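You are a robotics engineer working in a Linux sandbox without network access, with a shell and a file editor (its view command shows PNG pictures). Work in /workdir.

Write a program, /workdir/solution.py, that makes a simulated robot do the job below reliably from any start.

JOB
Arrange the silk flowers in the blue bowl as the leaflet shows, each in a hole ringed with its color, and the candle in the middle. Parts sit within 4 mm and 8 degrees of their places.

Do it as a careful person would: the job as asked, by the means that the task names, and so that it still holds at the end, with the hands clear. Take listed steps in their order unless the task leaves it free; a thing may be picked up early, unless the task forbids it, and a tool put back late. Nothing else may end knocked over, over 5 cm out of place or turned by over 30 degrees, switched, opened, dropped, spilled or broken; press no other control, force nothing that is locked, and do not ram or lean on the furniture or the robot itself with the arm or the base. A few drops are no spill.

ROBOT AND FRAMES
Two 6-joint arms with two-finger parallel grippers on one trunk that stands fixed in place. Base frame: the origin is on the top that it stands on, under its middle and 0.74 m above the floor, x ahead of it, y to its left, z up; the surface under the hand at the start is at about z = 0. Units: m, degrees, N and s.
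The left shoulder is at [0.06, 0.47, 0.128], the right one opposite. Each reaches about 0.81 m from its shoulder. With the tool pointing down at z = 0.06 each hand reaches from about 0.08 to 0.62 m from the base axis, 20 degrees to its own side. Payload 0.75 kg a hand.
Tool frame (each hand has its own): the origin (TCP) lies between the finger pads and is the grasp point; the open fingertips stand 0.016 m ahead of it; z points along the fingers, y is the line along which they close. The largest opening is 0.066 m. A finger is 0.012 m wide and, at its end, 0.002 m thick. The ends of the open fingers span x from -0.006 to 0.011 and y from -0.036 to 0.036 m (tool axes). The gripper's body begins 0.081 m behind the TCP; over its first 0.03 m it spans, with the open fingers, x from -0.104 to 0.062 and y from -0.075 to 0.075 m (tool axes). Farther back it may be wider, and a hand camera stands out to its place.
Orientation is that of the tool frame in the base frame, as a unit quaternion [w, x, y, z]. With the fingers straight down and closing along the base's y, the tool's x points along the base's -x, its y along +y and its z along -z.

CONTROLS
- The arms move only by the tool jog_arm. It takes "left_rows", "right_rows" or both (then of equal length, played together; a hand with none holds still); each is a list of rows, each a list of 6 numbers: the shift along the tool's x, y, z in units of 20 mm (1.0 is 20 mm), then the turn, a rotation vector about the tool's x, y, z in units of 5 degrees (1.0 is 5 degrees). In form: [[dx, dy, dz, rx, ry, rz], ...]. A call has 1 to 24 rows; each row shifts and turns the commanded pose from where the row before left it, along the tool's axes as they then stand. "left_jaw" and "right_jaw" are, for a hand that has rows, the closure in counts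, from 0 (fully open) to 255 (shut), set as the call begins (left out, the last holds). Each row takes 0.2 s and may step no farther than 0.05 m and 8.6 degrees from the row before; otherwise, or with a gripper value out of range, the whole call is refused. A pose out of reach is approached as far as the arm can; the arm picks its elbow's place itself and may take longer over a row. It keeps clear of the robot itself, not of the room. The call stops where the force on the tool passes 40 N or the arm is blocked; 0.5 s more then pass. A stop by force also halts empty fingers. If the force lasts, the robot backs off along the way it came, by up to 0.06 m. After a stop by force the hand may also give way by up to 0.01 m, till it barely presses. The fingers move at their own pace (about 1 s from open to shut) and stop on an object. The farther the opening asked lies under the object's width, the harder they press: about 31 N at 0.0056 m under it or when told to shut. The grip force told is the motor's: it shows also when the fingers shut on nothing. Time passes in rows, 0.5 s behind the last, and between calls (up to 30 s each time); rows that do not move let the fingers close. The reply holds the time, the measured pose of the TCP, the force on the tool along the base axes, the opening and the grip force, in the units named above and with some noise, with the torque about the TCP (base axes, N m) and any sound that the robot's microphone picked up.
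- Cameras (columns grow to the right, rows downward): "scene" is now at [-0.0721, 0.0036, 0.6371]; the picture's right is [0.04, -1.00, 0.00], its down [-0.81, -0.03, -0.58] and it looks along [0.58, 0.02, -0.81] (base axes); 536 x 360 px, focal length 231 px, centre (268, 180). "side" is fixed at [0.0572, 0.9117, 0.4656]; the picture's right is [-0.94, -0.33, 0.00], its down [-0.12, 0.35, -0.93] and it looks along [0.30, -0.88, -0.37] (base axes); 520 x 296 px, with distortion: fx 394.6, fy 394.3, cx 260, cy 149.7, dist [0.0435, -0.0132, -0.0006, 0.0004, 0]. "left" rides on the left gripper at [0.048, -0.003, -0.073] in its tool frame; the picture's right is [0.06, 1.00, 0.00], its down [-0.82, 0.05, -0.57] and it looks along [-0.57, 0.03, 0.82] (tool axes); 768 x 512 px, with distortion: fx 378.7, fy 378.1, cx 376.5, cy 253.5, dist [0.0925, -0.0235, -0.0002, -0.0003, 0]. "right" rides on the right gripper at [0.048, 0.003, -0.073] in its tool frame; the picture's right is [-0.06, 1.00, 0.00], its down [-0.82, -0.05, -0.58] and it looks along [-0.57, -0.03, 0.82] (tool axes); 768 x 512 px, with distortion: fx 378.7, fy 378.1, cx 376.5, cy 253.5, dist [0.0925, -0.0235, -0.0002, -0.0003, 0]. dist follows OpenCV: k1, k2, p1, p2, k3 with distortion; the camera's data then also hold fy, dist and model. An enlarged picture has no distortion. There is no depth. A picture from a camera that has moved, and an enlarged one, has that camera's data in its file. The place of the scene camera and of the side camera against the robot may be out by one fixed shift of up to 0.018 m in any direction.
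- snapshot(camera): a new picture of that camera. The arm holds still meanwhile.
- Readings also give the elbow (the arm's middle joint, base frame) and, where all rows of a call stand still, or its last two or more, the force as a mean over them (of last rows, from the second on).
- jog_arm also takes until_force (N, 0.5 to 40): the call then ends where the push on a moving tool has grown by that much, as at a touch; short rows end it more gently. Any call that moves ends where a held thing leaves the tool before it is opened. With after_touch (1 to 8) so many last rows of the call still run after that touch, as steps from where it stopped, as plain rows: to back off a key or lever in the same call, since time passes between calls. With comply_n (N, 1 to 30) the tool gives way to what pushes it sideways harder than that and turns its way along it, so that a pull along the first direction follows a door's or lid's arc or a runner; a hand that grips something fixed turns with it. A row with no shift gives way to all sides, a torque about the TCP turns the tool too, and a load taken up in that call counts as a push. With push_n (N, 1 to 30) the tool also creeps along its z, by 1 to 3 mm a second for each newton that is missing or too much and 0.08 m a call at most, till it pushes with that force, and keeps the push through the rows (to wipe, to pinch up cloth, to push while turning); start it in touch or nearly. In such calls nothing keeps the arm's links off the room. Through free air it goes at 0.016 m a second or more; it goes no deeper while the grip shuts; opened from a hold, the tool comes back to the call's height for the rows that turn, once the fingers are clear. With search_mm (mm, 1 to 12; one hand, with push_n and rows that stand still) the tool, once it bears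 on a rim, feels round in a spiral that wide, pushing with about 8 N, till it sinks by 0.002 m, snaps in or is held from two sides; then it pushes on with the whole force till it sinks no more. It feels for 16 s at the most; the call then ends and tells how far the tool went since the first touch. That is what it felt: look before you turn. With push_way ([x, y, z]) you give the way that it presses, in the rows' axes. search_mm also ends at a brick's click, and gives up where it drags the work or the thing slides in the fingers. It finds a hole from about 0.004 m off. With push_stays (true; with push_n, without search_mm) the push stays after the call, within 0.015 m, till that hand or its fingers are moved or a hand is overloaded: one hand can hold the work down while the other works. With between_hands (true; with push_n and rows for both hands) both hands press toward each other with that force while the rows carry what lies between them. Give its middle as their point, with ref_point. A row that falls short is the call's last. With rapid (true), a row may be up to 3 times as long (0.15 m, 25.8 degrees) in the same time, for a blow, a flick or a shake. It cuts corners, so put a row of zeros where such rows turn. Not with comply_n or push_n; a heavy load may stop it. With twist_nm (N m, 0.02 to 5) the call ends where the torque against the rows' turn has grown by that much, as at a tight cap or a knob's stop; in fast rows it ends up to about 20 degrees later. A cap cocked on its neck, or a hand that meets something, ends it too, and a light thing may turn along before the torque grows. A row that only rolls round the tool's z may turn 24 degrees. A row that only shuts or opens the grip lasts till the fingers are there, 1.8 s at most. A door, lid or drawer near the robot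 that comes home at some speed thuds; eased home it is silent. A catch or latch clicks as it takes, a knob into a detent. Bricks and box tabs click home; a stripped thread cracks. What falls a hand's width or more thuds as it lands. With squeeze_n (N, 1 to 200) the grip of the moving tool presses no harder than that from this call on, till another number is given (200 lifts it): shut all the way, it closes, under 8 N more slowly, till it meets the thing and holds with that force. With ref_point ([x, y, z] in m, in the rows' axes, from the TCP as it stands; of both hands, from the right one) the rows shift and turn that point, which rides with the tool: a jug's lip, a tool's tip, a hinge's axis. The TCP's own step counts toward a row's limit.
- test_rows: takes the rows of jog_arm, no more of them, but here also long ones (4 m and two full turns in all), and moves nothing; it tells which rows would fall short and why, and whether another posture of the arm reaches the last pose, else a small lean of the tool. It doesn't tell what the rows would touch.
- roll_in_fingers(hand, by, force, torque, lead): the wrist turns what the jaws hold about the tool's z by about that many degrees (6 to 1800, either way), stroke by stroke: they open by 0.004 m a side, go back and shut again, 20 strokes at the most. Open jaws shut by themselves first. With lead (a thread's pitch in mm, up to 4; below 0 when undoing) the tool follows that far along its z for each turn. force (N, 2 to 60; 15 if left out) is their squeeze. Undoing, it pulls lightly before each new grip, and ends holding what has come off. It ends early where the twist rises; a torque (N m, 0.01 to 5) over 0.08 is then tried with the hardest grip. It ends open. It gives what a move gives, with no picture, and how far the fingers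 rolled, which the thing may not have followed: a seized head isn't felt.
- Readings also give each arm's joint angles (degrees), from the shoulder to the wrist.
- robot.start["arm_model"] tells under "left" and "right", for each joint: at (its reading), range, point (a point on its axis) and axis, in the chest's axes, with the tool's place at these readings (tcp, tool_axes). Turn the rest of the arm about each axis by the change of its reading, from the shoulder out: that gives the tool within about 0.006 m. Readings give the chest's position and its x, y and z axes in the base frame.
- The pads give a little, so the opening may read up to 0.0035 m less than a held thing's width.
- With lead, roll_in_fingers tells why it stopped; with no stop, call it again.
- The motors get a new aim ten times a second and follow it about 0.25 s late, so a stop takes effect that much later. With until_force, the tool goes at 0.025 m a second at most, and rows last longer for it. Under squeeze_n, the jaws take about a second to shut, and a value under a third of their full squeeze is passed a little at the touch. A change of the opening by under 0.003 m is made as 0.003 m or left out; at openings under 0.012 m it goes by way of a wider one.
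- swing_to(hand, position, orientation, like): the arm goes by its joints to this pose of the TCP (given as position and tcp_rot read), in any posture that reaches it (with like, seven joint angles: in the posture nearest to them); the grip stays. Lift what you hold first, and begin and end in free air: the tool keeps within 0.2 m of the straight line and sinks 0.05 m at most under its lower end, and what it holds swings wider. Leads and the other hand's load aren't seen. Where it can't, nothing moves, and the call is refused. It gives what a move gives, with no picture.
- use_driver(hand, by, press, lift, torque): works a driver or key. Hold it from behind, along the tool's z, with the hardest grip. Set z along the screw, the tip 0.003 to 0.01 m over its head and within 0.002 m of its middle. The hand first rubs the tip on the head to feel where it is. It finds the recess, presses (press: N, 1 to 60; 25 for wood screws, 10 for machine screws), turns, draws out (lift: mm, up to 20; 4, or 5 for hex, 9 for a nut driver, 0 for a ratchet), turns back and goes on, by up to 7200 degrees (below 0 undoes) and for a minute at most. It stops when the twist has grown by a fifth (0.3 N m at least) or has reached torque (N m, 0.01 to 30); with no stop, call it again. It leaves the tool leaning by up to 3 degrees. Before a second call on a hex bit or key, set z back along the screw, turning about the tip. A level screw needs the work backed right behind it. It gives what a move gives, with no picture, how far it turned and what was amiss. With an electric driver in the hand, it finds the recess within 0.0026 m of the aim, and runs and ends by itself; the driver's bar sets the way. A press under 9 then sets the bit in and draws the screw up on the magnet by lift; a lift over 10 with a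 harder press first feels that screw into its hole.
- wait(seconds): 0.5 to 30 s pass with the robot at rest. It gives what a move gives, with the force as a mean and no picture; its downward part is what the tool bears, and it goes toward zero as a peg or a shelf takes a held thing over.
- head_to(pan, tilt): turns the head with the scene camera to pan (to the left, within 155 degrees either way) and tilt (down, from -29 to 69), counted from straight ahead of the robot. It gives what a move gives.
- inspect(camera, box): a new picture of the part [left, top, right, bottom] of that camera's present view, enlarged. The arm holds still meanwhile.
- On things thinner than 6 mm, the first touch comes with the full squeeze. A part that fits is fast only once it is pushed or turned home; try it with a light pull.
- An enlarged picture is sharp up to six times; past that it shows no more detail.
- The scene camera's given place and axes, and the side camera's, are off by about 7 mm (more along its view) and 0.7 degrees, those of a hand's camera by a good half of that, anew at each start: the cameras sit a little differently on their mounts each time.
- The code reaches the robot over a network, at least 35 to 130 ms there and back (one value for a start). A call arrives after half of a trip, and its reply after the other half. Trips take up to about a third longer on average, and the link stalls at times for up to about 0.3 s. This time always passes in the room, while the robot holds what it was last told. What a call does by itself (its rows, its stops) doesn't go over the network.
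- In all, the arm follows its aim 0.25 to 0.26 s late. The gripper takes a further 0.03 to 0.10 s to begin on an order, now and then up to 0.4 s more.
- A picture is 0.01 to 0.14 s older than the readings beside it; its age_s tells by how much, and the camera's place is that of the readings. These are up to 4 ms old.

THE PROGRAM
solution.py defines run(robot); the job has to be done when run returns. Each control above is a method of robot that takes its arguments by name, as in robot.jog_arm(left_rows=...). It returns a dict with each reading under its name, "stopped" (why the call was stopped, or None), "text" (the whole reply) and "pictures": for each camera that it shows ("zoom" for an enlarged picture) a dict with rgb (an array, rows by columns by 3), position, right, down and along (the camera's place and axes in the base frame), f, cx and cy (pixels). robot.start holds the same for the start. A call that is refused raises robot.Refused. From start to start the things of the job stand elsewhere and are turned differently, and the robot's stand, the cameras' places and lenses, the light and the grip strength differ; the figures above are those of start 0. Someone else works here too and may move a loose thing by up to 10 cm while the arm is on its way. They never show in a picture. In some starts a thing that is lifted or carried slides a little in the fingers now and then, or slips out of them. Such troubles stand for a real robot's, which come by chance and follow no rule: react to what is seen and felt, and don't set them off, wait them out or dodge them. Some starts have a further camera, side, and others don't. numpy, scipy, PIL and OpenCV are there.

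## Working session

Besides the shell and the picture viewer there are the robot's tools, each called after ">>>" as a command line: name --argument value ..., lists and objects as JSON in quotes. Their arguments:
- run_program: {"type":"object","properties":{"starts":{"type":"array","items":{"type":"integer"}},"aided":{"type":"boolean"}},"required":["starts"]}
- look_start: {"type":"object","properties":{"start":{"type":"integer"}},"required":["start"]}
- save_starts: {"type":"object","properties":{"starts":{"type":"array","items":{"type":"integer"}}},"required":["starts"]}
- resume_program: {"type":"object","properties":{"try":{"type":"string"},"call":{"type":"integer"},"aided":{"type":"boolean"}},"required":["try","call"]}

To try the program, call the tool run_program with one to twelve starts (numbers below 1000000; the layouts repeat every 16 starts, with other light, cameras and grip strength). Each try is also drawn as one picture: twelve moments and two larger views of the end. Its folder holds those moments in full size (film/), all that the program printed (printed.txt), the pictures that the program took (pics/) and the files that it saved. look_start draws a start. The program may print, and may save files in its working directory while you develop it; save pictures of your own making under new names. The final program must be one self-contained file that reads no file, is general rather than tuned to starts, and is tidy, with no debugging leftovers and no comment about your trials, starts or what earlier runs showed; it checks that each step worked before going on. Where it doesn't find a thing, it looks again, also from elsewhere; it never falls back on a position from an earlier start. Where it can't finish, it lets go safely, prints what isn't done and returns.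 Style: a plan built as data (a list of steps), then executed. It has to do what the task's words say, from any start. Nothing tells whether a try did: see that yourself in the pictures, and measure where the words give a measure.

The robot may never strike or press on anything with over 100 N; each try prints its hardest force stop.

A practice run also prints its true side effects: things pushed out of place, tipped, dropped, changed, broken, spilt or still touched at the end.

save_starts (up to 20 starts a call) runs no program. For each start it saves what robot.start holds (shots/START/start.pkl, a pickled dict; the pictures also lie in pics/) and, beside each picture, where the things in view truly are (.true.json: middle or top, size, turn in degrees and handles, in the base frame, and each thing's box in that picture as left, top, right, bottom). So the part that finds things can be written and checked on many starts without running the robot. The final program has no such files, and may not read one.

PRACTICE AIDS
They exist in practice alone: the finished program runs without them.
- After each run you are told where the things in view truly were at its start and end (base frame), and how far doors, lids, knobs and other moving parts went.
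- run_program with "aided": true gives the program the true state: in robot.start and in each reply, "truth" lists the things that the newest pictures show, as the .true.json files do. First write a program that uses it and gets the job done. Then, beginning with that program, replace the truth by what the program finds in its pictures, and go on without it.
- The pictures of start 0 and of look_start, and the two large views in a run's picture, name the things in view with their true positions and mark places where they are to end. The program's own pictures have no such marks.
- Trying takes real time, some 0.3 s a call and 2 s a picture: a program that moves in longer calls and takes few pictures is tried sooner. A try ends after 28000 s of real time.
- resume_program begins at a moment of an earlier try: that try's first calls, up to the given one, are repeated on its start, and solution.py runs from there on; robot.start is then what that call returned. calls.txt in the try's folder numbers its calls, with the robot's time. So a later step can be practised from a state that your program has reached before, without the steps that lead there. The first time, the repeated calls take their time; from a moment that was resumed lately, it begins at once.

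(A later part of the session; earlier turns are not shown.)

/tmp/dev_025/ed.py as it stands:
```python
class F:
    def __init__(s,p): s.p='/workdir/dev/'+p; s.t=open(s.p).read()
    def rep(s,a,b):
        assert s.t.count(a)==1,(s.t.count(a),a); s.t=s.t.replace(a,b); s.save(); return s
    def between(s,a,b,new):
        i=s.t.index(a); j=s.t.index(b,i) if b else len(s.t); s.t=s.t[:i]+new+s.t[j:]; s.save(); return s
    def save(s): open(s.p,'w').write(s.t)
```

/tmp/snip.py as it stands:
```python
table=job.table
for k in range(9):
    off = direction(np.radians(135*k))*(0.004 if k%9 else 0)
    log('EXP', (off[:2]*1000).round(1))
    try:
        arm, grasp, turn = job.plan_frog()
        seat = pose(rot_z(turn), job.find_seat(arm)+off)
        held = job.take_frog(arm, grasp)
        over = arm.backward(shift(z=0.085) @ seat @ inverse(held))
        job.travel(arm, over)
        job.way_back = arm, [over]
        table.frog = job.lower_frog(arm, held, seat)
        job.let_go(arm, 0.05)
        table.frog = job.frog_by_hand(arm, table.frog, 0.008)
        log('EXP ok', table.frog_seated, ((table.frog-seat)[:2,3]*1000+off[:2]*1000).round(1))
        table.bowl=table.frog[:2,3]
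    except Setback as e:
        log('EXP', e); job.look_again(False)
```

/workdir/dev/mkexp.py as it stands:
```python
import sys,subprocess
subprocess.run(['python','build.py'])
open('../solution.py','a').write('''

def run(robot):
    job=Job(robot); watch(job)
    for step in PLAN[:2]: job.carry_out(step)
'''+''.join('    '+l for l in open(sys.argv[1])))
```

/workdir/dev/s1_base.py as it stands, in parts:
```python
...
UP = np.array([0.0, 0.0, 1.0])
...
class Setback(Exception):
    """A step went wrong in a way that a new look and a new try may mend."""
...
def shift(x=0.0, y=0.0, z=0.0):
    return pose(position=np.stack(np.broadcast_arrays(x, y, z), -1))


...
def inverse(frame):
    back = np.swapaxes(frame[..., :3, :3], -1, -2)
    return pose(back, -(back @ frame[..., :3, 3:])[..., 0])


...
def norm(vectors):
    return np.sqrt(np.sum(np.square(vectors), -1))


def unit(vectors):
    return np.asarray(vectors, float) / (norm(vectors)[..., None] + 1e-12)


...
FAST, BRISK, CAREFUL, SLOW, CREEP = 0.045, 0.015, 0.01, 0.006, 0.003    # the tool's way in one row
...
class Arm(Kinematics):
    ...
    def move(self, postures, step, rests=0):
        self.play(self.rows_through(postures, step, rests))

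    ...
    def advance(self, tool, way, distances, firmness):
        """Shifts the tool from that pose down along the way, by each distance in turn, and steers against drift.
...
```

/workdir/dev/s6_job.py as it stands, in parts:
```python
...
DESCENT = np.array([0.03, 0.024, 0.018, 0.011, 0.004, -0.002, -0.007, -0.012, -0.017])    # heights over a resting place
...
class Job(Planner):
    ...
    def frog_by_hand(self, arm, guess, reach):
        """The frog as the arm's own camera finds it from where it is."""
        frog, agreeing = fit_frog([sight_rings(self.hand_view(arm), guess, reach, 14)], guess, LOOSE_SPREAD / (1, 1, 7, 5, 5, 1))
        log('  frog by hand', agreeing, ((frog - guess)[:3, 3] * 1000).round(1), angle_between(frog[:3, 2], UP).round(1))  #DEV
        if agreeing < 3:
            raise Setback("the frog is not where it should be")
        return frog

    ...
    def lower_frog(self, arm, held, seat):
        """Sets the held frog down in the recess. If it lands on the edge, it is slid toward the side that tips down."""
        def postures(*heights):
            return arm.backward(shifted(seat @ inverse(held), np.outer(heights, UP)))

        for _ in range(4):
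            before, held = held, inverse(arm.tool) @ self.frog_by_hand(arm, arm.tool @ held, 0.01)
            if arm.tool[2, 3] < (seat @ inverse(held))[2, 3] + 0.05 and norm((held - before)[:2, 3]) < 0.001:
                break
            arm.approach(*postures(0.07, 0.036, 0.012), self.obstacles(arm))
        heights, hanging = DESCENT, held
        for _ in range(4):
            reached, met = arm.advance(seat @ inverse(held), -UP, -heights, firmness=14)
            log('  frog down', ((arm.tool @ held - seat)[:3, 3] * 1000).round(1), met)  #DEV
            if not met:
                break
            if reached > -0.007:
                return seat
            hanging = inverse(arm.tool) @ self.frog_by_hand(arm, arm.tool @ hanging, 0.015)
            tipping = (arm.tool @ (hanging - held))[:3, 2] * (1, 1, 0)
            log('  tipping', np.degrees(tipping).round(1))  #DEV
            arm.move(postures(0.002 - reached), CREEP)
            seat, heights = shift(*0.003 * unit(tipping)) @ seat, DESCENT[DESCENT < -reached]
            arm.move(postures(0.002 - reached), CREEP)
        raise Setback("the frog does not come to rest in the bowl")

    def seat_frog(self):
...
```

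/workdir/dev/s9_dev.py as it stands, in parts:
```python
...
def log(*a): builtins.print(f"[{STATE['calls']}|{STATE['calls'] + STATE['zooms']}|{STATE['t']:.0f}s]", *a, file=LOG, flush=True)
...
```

```bash
cd /workdir/runs; for s in 192 162 145 152; do echo == $s; grep -h "EXP\|frog down\|tipping" $(ls -d 05*_start$s | tail -1)/dev.txt | sed 's/^\[[^]]*\] //; s/frog down//; s/\] True/]/' | tr -d '\n' | sed 's/EXP \[/\n[/g; s/  */ /g'; echo; done
```

```text
== 192

[0. 0.] [-0.3 -1.4 1.4]EXP ok True [-0.3 -0.7]
[-2.8 2.8] [ 2.5 -4.4 -4.8]EXP ok True [-0.7 -0.3]
[-0. -4.] [ 3. -0.8 18.3] tipping [ 0.4 2.1 -0. ] [-1.5 3. 7.5] tipping [-0.2 4.5 -0. ] [-1.5 -0.3 7.1] tipping [-1.1 5.1 -0. ] [ 1.7 -5. -3.8]EXP ok True [0.2 0.7]
[2.8 2.8] [-2.3 -2. 11. ] tipping [-1. 0.8 -0. ] [-1.2 -4.1 10. ] tipping [-1.2 0.9 -0. ] [-0.3 -6.4 6.5]EXP ok True [1.2 2.6]
[-4. 0.] [6.5 3.9 7.5] tipping [ 7.2 4.7 -0. ] [ 1.1 0. -2. ]EXP ok True [-0.8 1.4]
[ 2.8 -2.8] [ 0.1 -1.7 19.5] tipping [-2.2 0.1 -0. ] [-1.2 0.3 16.9] tipping [-3. 0.2 -0. ] [-0.1 0.7 13.7] tipping [-4.2 0.3 -0. ] [ 2.8 0.1 -2.5]EXP ok True [-3.4 -1.9]
[0. 4.] [ 1.4 -0.9 -2.3]EXP ok True [0.9 2.7]
[-2.8 -2.8] [ 0.8 -0.5 -2.8]EXP ok True [-1.8 -2.6]
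[ 4. -0.] [-0.5 1. 16.9] tipping [-0.2 1.9 -0. ] [-0.5 -1.8 -2.9]EXP ok True [2.8 0.9]
== 162

[0. 0.] [-4.1 1.6 12.2] tipping [-3.7 2. -0. ] [-1.3 0.4 12.1] tipping [-5.5 3.7 -0. ] [ 4.8 -1.8 1.6]EXP ok True [-0.6 1.4]
[-2.8 2.8] [ 2.5 1.4 20.9] tipping [ 0.7 -4.1 -0. ] [ 1.8 2. 20. ] tipping [ 1.3 -6.4 -0. ] [ 2. -1.5 13.4] tipping [ 1.2 -11.8 -0. ] [ 1.2 0.8 12.5] tipping [ 1.1 -12.6 -0. ]EXP the frog does not come to rest in the bowl
[-0. -4.] [ 0.6 0. 22.1] tipping [-0.1 2.2 -0. ] [ 0.3 -1.1 20.9] tipping [-0.4 3.8 -0. ] [ 0.3 1.1 15.2] tipping [-0.9 6.2 -0. ] [ 0.6 -0.3 12.7] tipping [-0.9 9.1 -0. ]EXP the frog does not come to rest in the bowl
[2.8 2.8] [-4.9 -8. 14.2]EXP the frog is not where it should be
[-4. 0.] [ 7.9 0.4 12.5] tipping [ 0.7 -1.7 0. ] [2. 1.9 0.9]EXP ok True [-0.9 -1.3]
[ 2.8 -2.8] [-2.5 -0.7 11.8] tipping [ -0.5 -10.5 -0. ] [-2.8 2.2 11.3] tipping [ -0.9 -11. -0. ] [-2.6 8. 0.6]EXP ok True [-0.1 -0.4]
[0. 4.] [ 0.2 -2. 0.1]EXP ok True [0. 2.1]
[-2.8 -2.8] [ 2.1 1.3 -0.3]EXP ok True [-0.2 -0.7]
[ 4. -0.] [ 0.9 1.2 23.6] tipping [-0. -0. -0.] [ 1.7 4.6 23.6] tipping [-0. -0.1 -0. ] [ 2.9 7. 23.5] tipping [-0.1 -0.1 -0. ] [ 4.9 7.7 23.9] tipping [ 0. -0. -0.]EXP the frog does not come to rest in the bowl
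== 145

[0. 0.] [ 0. -0.5 0.6]EXP ok True [ 0.2 -0.4]
[-2.8 2.8] [ 2.5 -3.5 -3.8]EXP ok True [-0.9 0.2]
[-0. -4.] [ 0.5 0.7 18. ] tipping [-0.3 0.8 -0. ] [-2.2 2. 11.2] tipping [-0.9 1.5 -0. ] [-1.3 -0.5 10.8] tipping [-0.9 1.8 -0. ] [ 4.6 -2.2 -2.4]EXP ok True [-0.7 0.2]
[2.8 2.8] [-2.4 -2. 19.8] tipping [-0.7 -0.5 -0. ] [-0.6 -0.6 18.7] tipping [-1.1 -0.2 -0. ] [-0.1 -1.4 15.5] tipping [-2.3 -2.1 -0. ] [3.2 1.1 0.2]EXP ok True [-1.5 -0.2]
[-4. 0.] [ 2.3 -2.1 20.5] tipping [ 6. 5.8 -0. ] [ 3.9 0.2 19. ] tipping [ 6.4 8.1 -0. ] [ 3.7 0.4 17.5] tipping [ 6.4 9.6 -0. ] [ 3. -0. 10.8] tipping [ 6.5 9.2 -0. ]EXP the frog does not come to rest in the bowl
[ 2.8 -2.8] [ 0.1 -1.8 24.3] tipping [-0.9 0. -0. ] [-0.3 0.7 22.9] tipping [-1.6 0.6 -0. ] [ 0.5 -0.7 19.5] tipping [-2.3 1.3 -0. ] [2.9 0. 1.6]EXP ok True [-2.2 -0.1]
[0. 4.] [ 3.4 -1.9 -0.3]EXP ok True [3. 1.2]
[-2.8 -2.8] [ 1.9 5.9 10.5] tipping [0.7 0.4 0. ] [-0.6 4.1 10.6] tipping [ 0.7 0.6 -0. ] [-2.2 2.3 10.5] tipping [ 0.7 0.6 -0. ] [-4.4 0.1 10.3] tipping [ 0.7 0.6 -0. ]EXP the frog does not come to rest in the bowl
[ 4. -0.] [-0.5 -0.1 23.3] tipping [-0.4 0. -0. ] [ 0.1 -0.4 1.5]EXP ok True [ 0.8 -0.2]
== 152

[0. 0.] [ 0.6 -0.6 -0.5]EXP ok True [ 0.6 -0.8]
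[-2.8 2.8] [ 5. -5.3 11. ] tipping [ 1.9 0.4 -0. ] [ 2.3 -5.3 11. ] tipping [ 3.3 -0.1 -0. ] [-0.5 -5.8 10. ] tipping [ 3.4 -1.5 -0. ] [-5.1 -1.3 -1.6]EXP ok True [0.6 0.7]
[-0. -4.] [-1.8 -2.5 19.1] tipping [-1.8 1.3 -0. ] [ 0.1 -2.3 18.3] tipping [-1.2 2.8 -0. ] [ 2.6 2.9 12.5] tipping [-1. 4.2 -0. ] [ 3.2 0.3 12.3] tipping [-0.2 5.3 -0. ]EXP the frog does not come to rest in the bowl
[2.8 2.8] [-1.4 -3.3 19.5] tipping [ 0.7 -1.3 0. ] [-1.7 -4.5 17.7] tipping [ 2.7 -3.5 -0. ] [-4.7 0.3 1.5]EXP ok True [ 1.3 -0.3]
[-4. 0.] [ 2.1 0.9 -1.7]EXP ok True [-1.9 0.6]
[ 2.8 -2.8] [-2.6 -0.4 17.4] tipping [-2. 1.6 -0. ] [-5. 1.5 10.3] tipping [-8.9 2.6 -0. ] [-2. 1.1 10.3] tipping [-11.5 3.8 -0. ] [ 4.4 -0.9 -1.9]EXP ok True [-1. -0.]
[0. 4.] [ 1. -0.8 19.7] tipping [ 1. -2.5 -0. ] [ 0.9 -0.5 -2.1]EXP ok True [1.5 0.8]
[-2.8 -2.8] [ 0.3 -0.4 17.8] tipping [ 3.7 0. -0. ] [ 1. 0.5 17.4] tipping [ 4. -0. -0.] [-2.6 1.8 -3.5]EXP ok True [ 1.1 -1.2]
[ 4. -0.] [-0.6 -1.9 19.4] tipping [-1.7 0.1 -0. ] [ 1.4 -1.2 19. ] tipping [-1.8 0. -0. ] [ 0.2 -0.1 -2.1]EXP ok True [-2. 0.1]
```

```bash
cd /workdir/dev; cat > /tmp/e.py <<'E'
from ed import F
f=F('s6_job.py')
f.between('''        heights, hanging = DESCENT, held
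''','''    def seat_frog(''','''        heights, tipped = DESCENT, held
        for _ in range(6):
            reached, met = arm.advance(seat @ inverse(held), -UP, -heights, firmness=14)
            log('  frog down', ((arm.tool @ held - seat)[:3, 3] * 1000).round(1), met)  #DEV
            if met and reached > -0.007:
                return seat
            tipped = inverse(arm.tool) @ self.frog_by_hand(arm, arm.tool @ tipped, 0.015)
            low_side = (arm.tool @ (tipped - held))[:3, 2] * (1, 1, 0)
            log('  tipping', np.degrees(low_side).round(1))  #DEV
            if not met or norm(low_side) < 0.004:
                break
            eased = postures(0.002 - reached)
            seat, heights = shift(*0.004 * unit(low_side)) @ seat, DESCENT[DESCENT < -reached]
            arm.move([*eased, *postures(0.002 - reached)], CREEP, rests=2)
        raise Setback("the frog does not come to rest in the bowl")

''')
E
PYTHONPATH=. python /tmp/e.py; python mkexp.py /tmp/snip.py
```

```text
2282 lines
```

>>> run_program --starts '[162,145,152,134]' --aided true

```text
start 162: the program ran to its end; ended at 784 s after 472 calls; force stops 0; side effects: none; picture: runs/053_start162/film.png
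truly, at the start (base frame, m): footed bowl middle [0.348, 0.023, 0.036], turned -9.0 degrees; flower frog middle [0.269, 0.21, 0.027], turned -96.0 degrees; white silk chrysanthemum middle [0.217, -0.339, 0.016], turned -138.0 degrees; red silk rose middle [0.188, -0.124, 0.017], turned -156.0 degrees; white silk chrysanthemum middle [0.516, 0.356, 0.016], turned -97.0 degrees; red silk rose middle [0.303, -0.433, 0.013], turned 136.0 degrees; white silk chrysanthemum middle [0.305, 0.371, 0.016], turned -55.0 degrees; red silk rose middle [0.528, -0.397, 0.013], turned 101.0 degrees; yellow silk tulip middle [0.197, -0.076, 0.011], turned 126.0 degrees; yellow silk tulip middle [0.601, -0.258, 0.01], turned -153.0 degrees; yellow silk tulip middle [0.574, -0.299, 0.011], turned 24.0 degrees; taper candle middle [0.432, 0.398, 0.102], turned -94.0 degrees; stem holder middle [0.29, -0.255, 0.018], turned -85.0 degrees; stem holder middle [0.42, -0.23, 0.018], turned -90.0 degrees; stem holder middle [0.428, 0.33, 0.018], turned -94.0 degrees; centerpiece leaflet middle [0.67, 0.074, 0.133], turned -93.0 degrees
truly, at the end (base frame, m): footed bowl middle [0.33, 0.03, 0.036], turned -15.0 degrees; flower frog middle [0.245, 0.182, 0.027], turned 49.0 degrees; white silk chrysanthemum middle [0.217, -0.339, 0.016], turned -138.0 degrees; red silk rose middle [0.188, -0.124, 0.017], turned -156.0 degrees; white silk chrysanthemum middle [0.516, 0.356, 0.016], turned -97.0 degrees; red silk rose middle [0.303, -0.433, 0.013], turned 136.0 degrees; white silk chrysanthemum middle [0.305, 0.371, 0.016], turned -55.0 degrees; red silk rose middle [0.528, -0.397, 0.013], turned 101.0 degrees; yellow silk tulip middle [0.197, -0.076, 0.011], turned 126.0 degrees;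 yellow silk tulip middle [0.601, -0.258, 0.01], turned -153.0 degrees; yellow silk tulip middle [0.574, -0.299, 0.011], turned 24.0 degrees; taper candle middle [0.432, 0.398, 0.102], turned -94.0 degrees

start 145: the program ran to its end; ended at 685 s after 402 calls; force stops 0; side effects: none; picture: runs/053_start145/film.png
truly, at the start (base frame, m): footed bowl middle [0.237, 0.162, 0.036], turned -18.0 degrees; flower frog middle [0.449, 0.133, 0.027], turned -56.0 degrees; white silk chrysanthemum middle [0.262, -0.283, 0.016], turned 180.0 degrees; red silk rose middle [0.114, -0.081, 0.013], turned -22.0 degrees; white silk chrysanthemum middle [0.326, 0.429, 0.016], turned 54.0 degrees; red silk rose middle [0.472, -0.041, 0.013], turned 45.0 degrees; white silk chrysanthemum middle [0.476, 0.279, 0.016], turned -108.0 degrees; red silk rose middle [0.51, -0.19, 0.013], turned -164.0 degrees; yellow silk tulip middle [0.158, 0.023, 0.011], turned -52.0 degrees; yellow silk tulip middle [0.14, -0.177, 0.011], turned -2.0 degrees; yellow silk tulip middle [0.294, -0.358, 0.01], turned -134.0 degrees; taper candle middle [0.418, 0.442, 0.102], turned -89.0 degrees; stem holder middle [0.232, -0.117, 0.018], turned -100.0 degrees; stem holder middle [0.418, 0.374, 0.018], turned -89.0 degrees; stem holder middle [0.407, -0.214, 0.018], turned -84.0 degrees; centerpiece leaflet middle [0.664, 0.026, 0.133], turned -91.0 degrees
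truly, at the end (base frame, m): footed bowl middle [0.227, 0.178, 0.036], turned -19.0 degrees; flower frog middle [0.226, 0.178, 0.074], turned 134.0 degrees; white silk chrysanthemum middle [0.262, -0.283, 0.016], turned 180.0 degrees; red silk rose middle [0.114, -0.081, 0.013], turned -22.0 degrees; white silk chrysanthemum middle [0.326, 0.429, 0.016], turned 54.0 degrees; red silk rose middle [0.472, -0.041, 0.013], turned 45.0 degrees; white silk chrysanthemum middle [0.476, 0.279, 0.016], turned -108.0 degrees; red silk rose middle [0.51, -0.19, 0.013], turned -164.0 degrees; yellow silk tulip middle [0.158, 0.023, 0.011], turned -52.0 degrees; yellow silk tulip middle [0.14, -0.177, 0.011], turned -2.0 degrees; yellow silk tulip middle [0.294, -0.358, 0.01], turned -134.0 degrees; taper candle middle [0.418, 0.442, 0.102], turned -89.0 degrees; stem holder middle [0.418, 0.374, 0.018], turned -89.0 degrees; stem holder middle [0.232, -0.117, 0.018], turned -100.0 degrees

start 152: the program ran to its end; ended at 738 s after 441 calls; force stops 0; side effects: none; picture: runs/053_start152/film.png
truly, at the start (base frame, m): footed bowl middle [0.227, 0.144, 0.036], turned -101.0 degrees; flower frog middle [0.257, 0.34, 0.027], turned -97.0 degrees; white silk chrysanthemum middle [0.457, -0.363, 0.016], turned 107.0 degrees; red silk rose middle [0.509, -0.102, 0.013], turned -32.0 degrees; white silk chrysanthemum middle [0.449, 0.466, 0.016], turned -137.0 degrees; red silk rose middle [0.167, -0.01, 0.013], turned -102.0 degrees; white silk chrysanthemum middle [0.385, 0.17, 0.016], turned 80.0 degrees; red silk rose middle [0.28, -0.372, 0.014], turned 123.0 degrees; yellow silk tulip middle [0.462, 0.135, 0.011], turned 168.0 degrees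; yellow silk tulip middle [0.525, -0.245, 0.011], turned 162.0 degrees; yellow silk tulip middle [0.38, 0.111, 0.011], turned -44.0 degrees; taper candle middle [0.509, 0.446, 0.102], turned -108.0 degrees; stem holder middle [0.311, -0.147, 0.018], turned -90.0 degrees; stem holder middle [0.42, -0.13, 0.018], turned -90.0 degrees; stem holder middle [0.488, 0.381, 0.018], turned -108.0 degrees; centerpiece leaflet middle [0.666, 0.213, 0.133], turned -91.0 degrees
truly, at the end (base frame, m): footed bowl middle [0.228, 0.146, 0.036], turned -103.0 degrees; flower frog middle [0.29, 0.304, 0.027], turned -159.0 degrees; white silk chrysanthemum middle [0.457, -0.363, 0.016], turned 107.0 degrees; red silk rose middle [0.509, -0.102, 0.013], turned -32.0 degrees; white silk chrysanthemum middle [0.449, 0.466, 0.016], turned -137.0 degrees; red silk rose middle [0.167, -0.01, 0.013], turned -102.0 degrees; white silk chrysanthemum middle [0.385, 0.17, 0.016], turned 80.0 degrees; red silk rose middle [0.28, -0.372, 0.014], turned 123.0 degrees; yellow silk tulip middle [0.462, 0.135, 0.011], turned 168.0 degrees; yellow silk tulip middle [0.525, -0.245, 0.011], turned 162.0 degrees; yellow silk tulip middle [0.38, 0.111, 0.011], turned -44.0 degrees; taper candle middle [0.509, 0.446, 0.102], turned -108.0 degrees

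start 134: the program ran to its end; ended at 684 s after 415 calls; force stops 0; side effects: none; picture: runs/053_start134/film.png
truly, at the start (base frame, m): footed bowl middle [0.238, 0.05, 0.036], turned 74.0 degrees; flower frog middle [0.24, 0.27, 0.027], turned -39.0 degrees; white silk chrysanthemum middle [0.278, -0.394, 0.016], turned -170.0 degrees; red silk rose middle [0.511, -0.106, 0.013], turned -162.0 degrees; white silk chrysanthemum middle [0.54, 0.347, 0.016], turned 90.0 degrees; red silk rose middle [0.135, -0.165, 0.013], turned -156.0 degrees; white silk chrysanthemum middle [0.273, 0.407, 0.016], turned -150.0 degrees; red silk rose middle [0.538, -0.029, 0.013], turned -156.0 degrees; yellow silk tulip middle [0.497, 0.118, 0.011], turned 132.0 degrees; yellow silk tulip middle [0.374, -0.39, 0.011], turned -49.0 degrees; yellow silk tulip middle [0.501, -0.263, 0.011], turned 142.0 degrees; taper candle middle [0.464, 0.437, 0.102], turned -77.0 degrees; stem holder middle [0.302, -0.22, 0.018], turned -92.0 degrees; stem holder middle [0.411, -0.223, 0.018], turned -92.0 degrees; stem holder middle [0.48, 0.371, 0.018], turned -77.0 degrees; centerpiece leaflet middle [0.669, 0.05, 0.133], turned -90.0 degrees
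truly, at the end (base frame, m): footed bowl middle [0.223, 0.063, 0.036], turned 77.0 degrees; flower frog middle [0.223, 0.062, 0.074], turned -45.0 degrees; white silk chrysanthemum middle [0.278, -0.394, 0.016], turned -170.0 degrees; red silk rose middle [0.511, -0.106, 0.013], turned -162.0 degrees; white silk chrysanthemum middle [0.54, 0.347, 0.016], turned 90.0 degrees; red silk rose middle [0.135, -0.165, 0.013], turned -156.0 degrees; white silk chrysanthemum middle [0.273, 0.407, 0.016], turned -150.0 degrees; red silk rose middle [0.538, -0.029, 0.013], turned -156.0 degrees; yellow silk tulip middle [0.497, 0.118, 0.011], turned 132.0 degrees; yellow silk tulip middle [0.374, -0.39, 0.011], turned -49.0 degrees; yellow silk tulip middle [0.501, -0.263, 0.011], turned 142.0 degrees; taper candle middle [0.464, 0.437, 0.102], turned -77.0 degrees; stem holder middle [0.302, -0.22, 0.018], turned -92.0 degrees; stem holder middle [0.411, -0.223, 0.018], turned -92.0 degrees; stem holder middle [0.48, 0.371, 0.018], turned -77.0 degrees; centerpiece leaflet middle [0.669, 0.05, 0.133], turned -90.0 degrees
```

```bash
cd /workdir/runs; for s in 162 145 152 134; do echo == $s; grep -h "EXP\|frog down\|tipping" $(ls -d 05*_start$s | tail -1)/dev.txt | sed 's/^\[[^]]*\] //; s/frog down//; s/\] True/]/' | tr -d '\n' | sed 's/EXP \[/\n[/g; s/  */ /g'; echo; done
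```

```text
== 162

[0. 0.] [-3.4 1.5 11.4] tipping [-2.1 1.3 -0. ] [ 0.3 -0.5 11.4] tipping [-4.9 3.8 -0. ] [ 3.3 -2.1 11.9] tipping [-6.7 4.6 -0. ] [ 6.3 -3.4 12.6] tipping [-7.4 4.7 -0. ] [ 4.4 -2.8 14.2] tipping [-9.3 5.7 -0. ] [ 4.5 -3.1 15.2] tipping [-11.2 6.2 -0. ]EXP the frog does not come to rest in the bowl
[-2.8 2.8] [ 4.9 -3.5 15.1] tipping [ 2.7 -1.3 0. ] [-0.5 0.2 1.3]EXP ok True [0.1 1.3]
[-0. -4.] [-0.5 -0.1 21.8] tipping [-1. 0.3 -0. ] [ 3.2 1.4 20.5] tipping [-1.4 0.5 -0. ] [ 7.1 4.4 14.6] tipping [-1.3 0.8 -0. ] [ 8.8 4.2 14.6] tipping [-3.1 1. -0. ] [10.9 3.5 15.9] tipping [-4.6 1.4 -0. ] [11.7 3.3 16.2] tipping [-5. 1.5 -0. ]EXP the frog does not come to rest in the bowl
[2.8 2.8] [-6.8 -3.8 11.8] tipping [-5. -0.9 -0. ] [-3.3 -2.4 11.6] tipping [-6.5 -1.8 -0. ] [ 4.3 -0.7 1. ]EXP ok True [-0.7 -0.3]
[-4. 0.] [ 3.5 -0.5 1.7]EXP ok True [-0.8 -0.6]
[ 2.8 -2.8] [-2.4 -0.8 22.6] tipping [ 0.1 0.1 -0. ]EXP the frog does not come to rest in the bowl
[0. 4.] [-0.2 -2.5 1.8]EXP ok True [-0.8 1.5]
[-2.8 -2.8] [2. 1.7 3.3]EXP ok True [-0.8 -1.5]
[ 4. -0.] [-2.9 0.6 19.7] tipping [-0.7 -0.9 -0. ] [ 0.7 2.1 21.7] tipping [-0. 0.3 -0. ] [-0.6 -0.3 20.7] tipping [ 0.5 0.7 -0. ] [-7.2 -2.8 14.1]EXP the frog is not where it should be
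== 145

[0. 0.] [ 0.6 -0.3 0.4]EXP ok True [ 0.2 -0.3]
[-2.8 2.8] [ 6.5 -0.1 9.8] tipping [ 0.4 0.8 -0. ] [ 0.3 -4.8 0.1]EXP ok True [-1.4 1.9]
[-0. -4.] [ 1.4 0.6 14.6] tipping [ 0.6 0.9 -0. ] [-2.3 -1.3 13.7] tipping [ 0.4 0.6 -0. ] [-4.8 -3.9 13.1] tipping [-0. 0.3 -0. ] [-7.1 -4.5 7.7] tipping [-0.1 0.2 -0. ] [-3.8 -7.1 7.7] tipping [-0. 0.2 -0. ]EXP the frog does not come to rest in the bowl
[2.8 2.8] [-2.3 -2.5 0.4]EXP ok True [ 0.9 -0.4]
[-4. 0.] [ 2.4 -0.1 -1.8]EXP ok True [-1.9 0.5]
[ 2.8 -2.8] [-1.1 1.9 -1.2]EXP ok True [ 1.1 -1.1]
[0. 4.] [-0.7 -1.6 -0.4]EXP ok True [-0.4 2.5]
[-2.8 -2.8] [ 1.7 1.7 17.9] tipping [-0.3 2.7 -0. ] [ 4.1 0.4 16.4] tipping [ 0.2 3. -0. ] [ 5.5 -2.9 11. ] tipping [ 0.3 1.6 -0. ] [ 3.5 -4.2 11.9] tipping [ 0.2 2. -0. ] [ 0.8 -5.2 12.5] tipping [ 0. 2.5 -0. ] [-1. -5.8 12.1] tipping [-0. 2.6 -0. ]EXP the frog does not come to rest in the bowl
[ 4. -0.] [-3.7 -0.3 19.4] tipping [-3.5 -0.5 -0. ] [-1.7 -0.5 17.7] tipping [-5.3 -1.4 -0. ] [-1.2 -1.3 13.3] tipping [-6.5 -3. -0. ] [6.1 2. 0.8]EXP ok True [-0.7 -0.5]
== 152

[0. 0.]EXP the left arm was stopped on its way (stopped in row 9 (left hand): the held thing left the tool; the commanded pose is now the measured one)
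[-2.8 2.8] [ 7.3 -1.9 14.9] tipping [12.3 0.6 -0. ] [ 3.2 -1.9 16.2] tipping [15.2 1.8 -0. ] [-1.4 -1.8 9.5] tipping [ 8.8 2.3 -0. ] [-5. -2.5 13.8] tipping [ 7.3 2.4 -0. ] [-7.9 -3.6 14.8] tipping [ 7.7 2.1 -0. ] [-9. -5. 14.4] tipping [ 9.2 2.2 -0. ]EXP the frog does not come to rest in the bowl
[-0. -4.] [ 1.2 0.9 23.1] tipping [ 0.2 0.7 -0. ] [-0. 0.4 1. ]EXP ok True [0.3 0.3]
[2.8 2.8] [-0.7 -4. 19.2] tipping [-1.8 -0.8 -0. ] [ 0.4 -1.8 -1.1]EXP ok True [-0.3 0.5]
[-4. 0.]EXP the left arm was stopped on its way (stopped in row 13 (left hand): the held thing left the tool; the commanded pose is now the measured one)
[ 2.8 -2.8] [ 0.7 1.3 18.8] tipping [-0.4 1.6 -0. ] [ 1.1 -0.7 -1.7]EXP ok True [2.9 0.8]
[0. 4.] [ 1.3 -0.9 19.8] tipping [-0.5 -2.4 -0. ] [-0.1 0.3 -2. ]EXP ok True [-1.2 0.5]
[-2.8 -2.8] [ 1.9 2.3 16. ] tipping [ 1. 3.3 -0. ] [ 0.3 2.3 11.9] tipping [ 2. 7.1 -0. ] [-0.8 -1.9 12.2] tipping [ 0.7 10.9 -0. ] [-0. -8.1 -1.6]EXP ok True [-0.1 1.1]
[ 4. -0.] [-2.9 -1.3 16.9] tipping [-2.8 -1.7 -0. ] [-4.8 -0.1 12. ] tipping [-9.3 -4.1 -0. ] [-2.4 0.5 11.7] tipping [-11.4 -4.3 -0. ] [ 1.2 1.1 11.9] tipping [-14.2 -3.8 -0. ] [ 5.1 3.1 11.9] tipping [-14.1 -3.8 -0. ] [ 9.1 4.3 11.1] tipping [-12.4 -3.6 -0. ]EXP the frog does not come to rest in the bowl
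== 134

[0. 0.] [-2.4 3.9 10.5] tipping [ 1.2 2.9 -0. ] [-3.8 0.3 10.3] tipping [ 1.3 3.2 -0. ] [-3.1 -5.8 0. ]EXP ok True [0.8 1.4]
[-2.8 2.8] [ 5.5 -1.7 14.6] tipping [ 0.3 1.2 -0. ] [ 4.8 -3.7 16.1] tipping [-0.2 2.6 -0. ] [ 3.9 -5.3 16.2] tipping [-0.5 3.3 -0. ] [ 2.9 -6. 17.1] tipping [-0.6 3.8 -0. ] [-0.2 -6.5 14.3] tipping [-0.8 3.5 -0. ] [-1.5 -6.4 13.3] tipping [-0.7 3.1 -0. ]EXP the frog does not come to rest in the bowl
[-0. -4.] [ 0.4 1. 20.7] tipping [-0.8 1.7 -0. ] [ 1.4 0.7 19. ] tipping [-1.2 0.8 -0. ] [ 3.1 -0.7 0.9]EXP ok True [-1.1 0.6]
[2.8 2.8] [-1.4 -2. 0.3]EXP ok True [1.6 1.5]
[-4. 0.] [ 8.4 3.6 12.3] tipping [ 1. -0.7 -0. ] [ 5.4 5.6 12.2] tipping [ 1.3 -1.5 -0. ] [ 2.8 6.7 12.5] tipping [ 1.5 -2. -0. ] [-1.1 5.6 13.6] tipping [ 1.8 -3.2 -0. ] [-3.4 5.8 14.6] tipping [ 2.1 -4.2 -0. ] [-6.2 4.7 14.7] tipping [ 2.2 -4.1 -0. ]EXP the frog does not come to rest in the bowl
[ 2.8 -2.8]EXP the frog is not where it should be
[0. 4.] [-1.2 -3.2 1.1]EXP ok True [-1. 0.7]
[-2.8 -2.8] [ 1.9 0.9 20.2] tipping [ 1.1 -0.6 -0. ] [1.9 3.2 2.9]EXP ok True [ 1.1 -0.2]
[ 4. -0.] [-0.3 -0.7 23.7] tipping [-1. -0. -0.] [-0.4 -0.8 22.3] tipping [-2.4 -0.1 -0. ] [ 1.7 1. -0.2]EXP ok True [-2.2 -0. ]
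```

```bash
cd /workdir/dev; ls; wc -l s*.py; grep -n "def lower_frog" -A75 s6_job.py
```

```text
build.py
col1.py
ed.py
exp_appr.py
exp_hyst.py
fails.py
feas.py
lint.py
load.py
mkcal.py
mkexp.py
mkresume.py
mkresume2.py
mon.sh
old
pics.py
s1_base.py
s2_sight.py
s3_find.py
s4_cell.py
s5_plan.py
s6_job.py
s9_dev.py
sheet.py
show.sh
t0.py
t121.py
t53.py
tacc.py
tacc2.py
tbowl.py
tcal.py
tcal2.py
tcal3.py
tcal4.py
tclose.py
tcol.py
tdiag.py
tfirst.py
tgrip.py
theld.py
theld2.py
thold.py
thold2.py
tholder.py
tholder2.py
tholder3.py
tholder4.py
tivory.py
tmem.py
tpick.py
tplan.py
tpre.py
tprobe.py
tprobe2.py
trand.py
tsame.py
tsearch.py
tstarts.py
tsticks.py
tsurv.py
ttrack.py
ttrack2.py
ttrack3.py
   640 s1_base.py
   277 s2_sight.py
   350 s3_find.py
   343 s4_cell.py
   242 s5_plan.py
   370 s6_job.py
    60 s9_dev.py
     8 sheet.py
  2290 total
177:    def lower_frog(self, arm, held, seat):
178-        """Sets the held frog down in the recess. If it lands on the edge, it is slid toward the side that tips down."""
179-        def postures(*heights):
180-            return arm.backward(shifted(seat @ inverse(held), np.outer(heights, UP)))
181-
182-        for _ in range(4):
183-            before, held = held, inverse(arm.tool) @ self.frog_by_hand(arm, arm.tool @ held, 0.01)
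184-            if arm.tool[2, 3] < (seat @ inverse(held))[2, 3] + 0.05 and norm((held - before)[:2, 3]) < 0.001:
185-                break
186-            arm.approach(*postures(0.07, 0.036, 0.012), self.obstacles(arm))
187-        heights, tipped = DESCENT, held
188-        for _ in range(6):
189-            reached, met = arm.advance(seat @ inverse(held), -UP, -heights, firmness=14)
190-            log('  frog down', ((arm.tool @ held - seat)[:3, 3] * 1000).round(1), met)  #DEV
191-            if met and reached > -0.007:
192-                return seat
193-            tipped = inverse(arm.tool) @ self.frog_by_hand(arm, arm.tool @ tipped, 0.015)
194-            low_side = (arm.tool @ (tipped - held))[:3, 2] * (1, 1, 0)
195-            log('  tipping', np.degrees(low_side).round(1))  #DEV
196-            if not met or norm(low_side) < 0.004:
197-                break
198-            eased = postures(0.002 - reached)
199-            seat, heights = shift(*0.004 * unit(low_side)) @ seat, DESCENT[DESCENT < -reached]
200-            arm.move([*eased, *postures(0.002 - reached)], CREEP, rests=2)
201-        raise Setback("the frog does not come to rest in the bowl")
202-
203-    def seat_frog(self):
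204-        table = self.table
205-        if table.frog_seated:
206-            return
207-        arm, grasp, turn = self.plan_frog()
208-        seat = pose(rot_z(turn), self.find_seat(arm))
209-        held = self.take_frog(arm, grasp)
210-        over = arm.backward(shift(z=0.085) @ seat @ inverse(held))
211-        self.travel(arm, over)
212-        self.check_bowl(arm, held)
213-        self.way_back = arm, [over]
214-        table.frog = self.lower_frog(arm, held, seat)
215-        self.let_go(arm, 0.05)
216-        table.frog = self.frog_by_hand(arm, table.frog, 0.008)
217-        if not table.frog_seated:
218-            raise Setback("the frog does not sit flat in the bowl")
219-
220-    # ------------------------------------------------------------ the flowers and the candle
221-
222-    def next_errand(self, kind):
223-        """Chooses a part, looks at it from near by and plans for it as it is then found."""
224-        sticks = [stick for stick in self.table.loose if stick.kind is kind]
225-        if not sticks:
226-            raise Setback(f"no loose {kind.name} is in sight")
227-        errand = self.plan_errand(sticks, self.whim)
228-        for _ in range(3):
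229-            arm = errand.arm
230-            arm.grip(FULL_OPENING)
231-            errand = self.plan_errand([self.look_closely(arm, errand.stick)], self.whim, errand)
232-            if errand.arm is arm:
233-                break
234-        return errand
235-
236-    def carry(self, arm, held, radius):
237-        arm.load = held.balls()
238-        self.put_back = lambda: self.lay_down(arm, held, radius)
239-
240-    def take(self, errand):
241-        arm, hold, stick, table = errand.arm, errand.hold, errand.stick, self.table
242-        log('  errand', arm.name, 'lean', hold.lean, 'at', hold.at, 'hole', errand.hole and errand.hole.bearing, stick.head)  #DEV
243-        others = table.built_solids() + table.loose_solids(without=stick)
244-        self.reach_over(arm, errand.tool, best_opening(errand.tool, hold.radius, others))
245-        if self.missing(stick, *self.quick_looks(arm, stick)):
246-            raise Setback(f"the {stick.kind.name} has been moved")
247-        self.close_on(arm, errand.tool, hold.width, stick.kind.name)
248-        table.loose.remove(stick)
249-        self.carry(arm, hold.held(), hold.radius)
250-        arm.move(arm.backward(shifted(errand.tool, way_out(stick, others))), CAREFUL)
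251-        if arm.opening < EMPTY:
252-            raise Setback(f"the {stick.kind.name} did not stay in the fingers")
```

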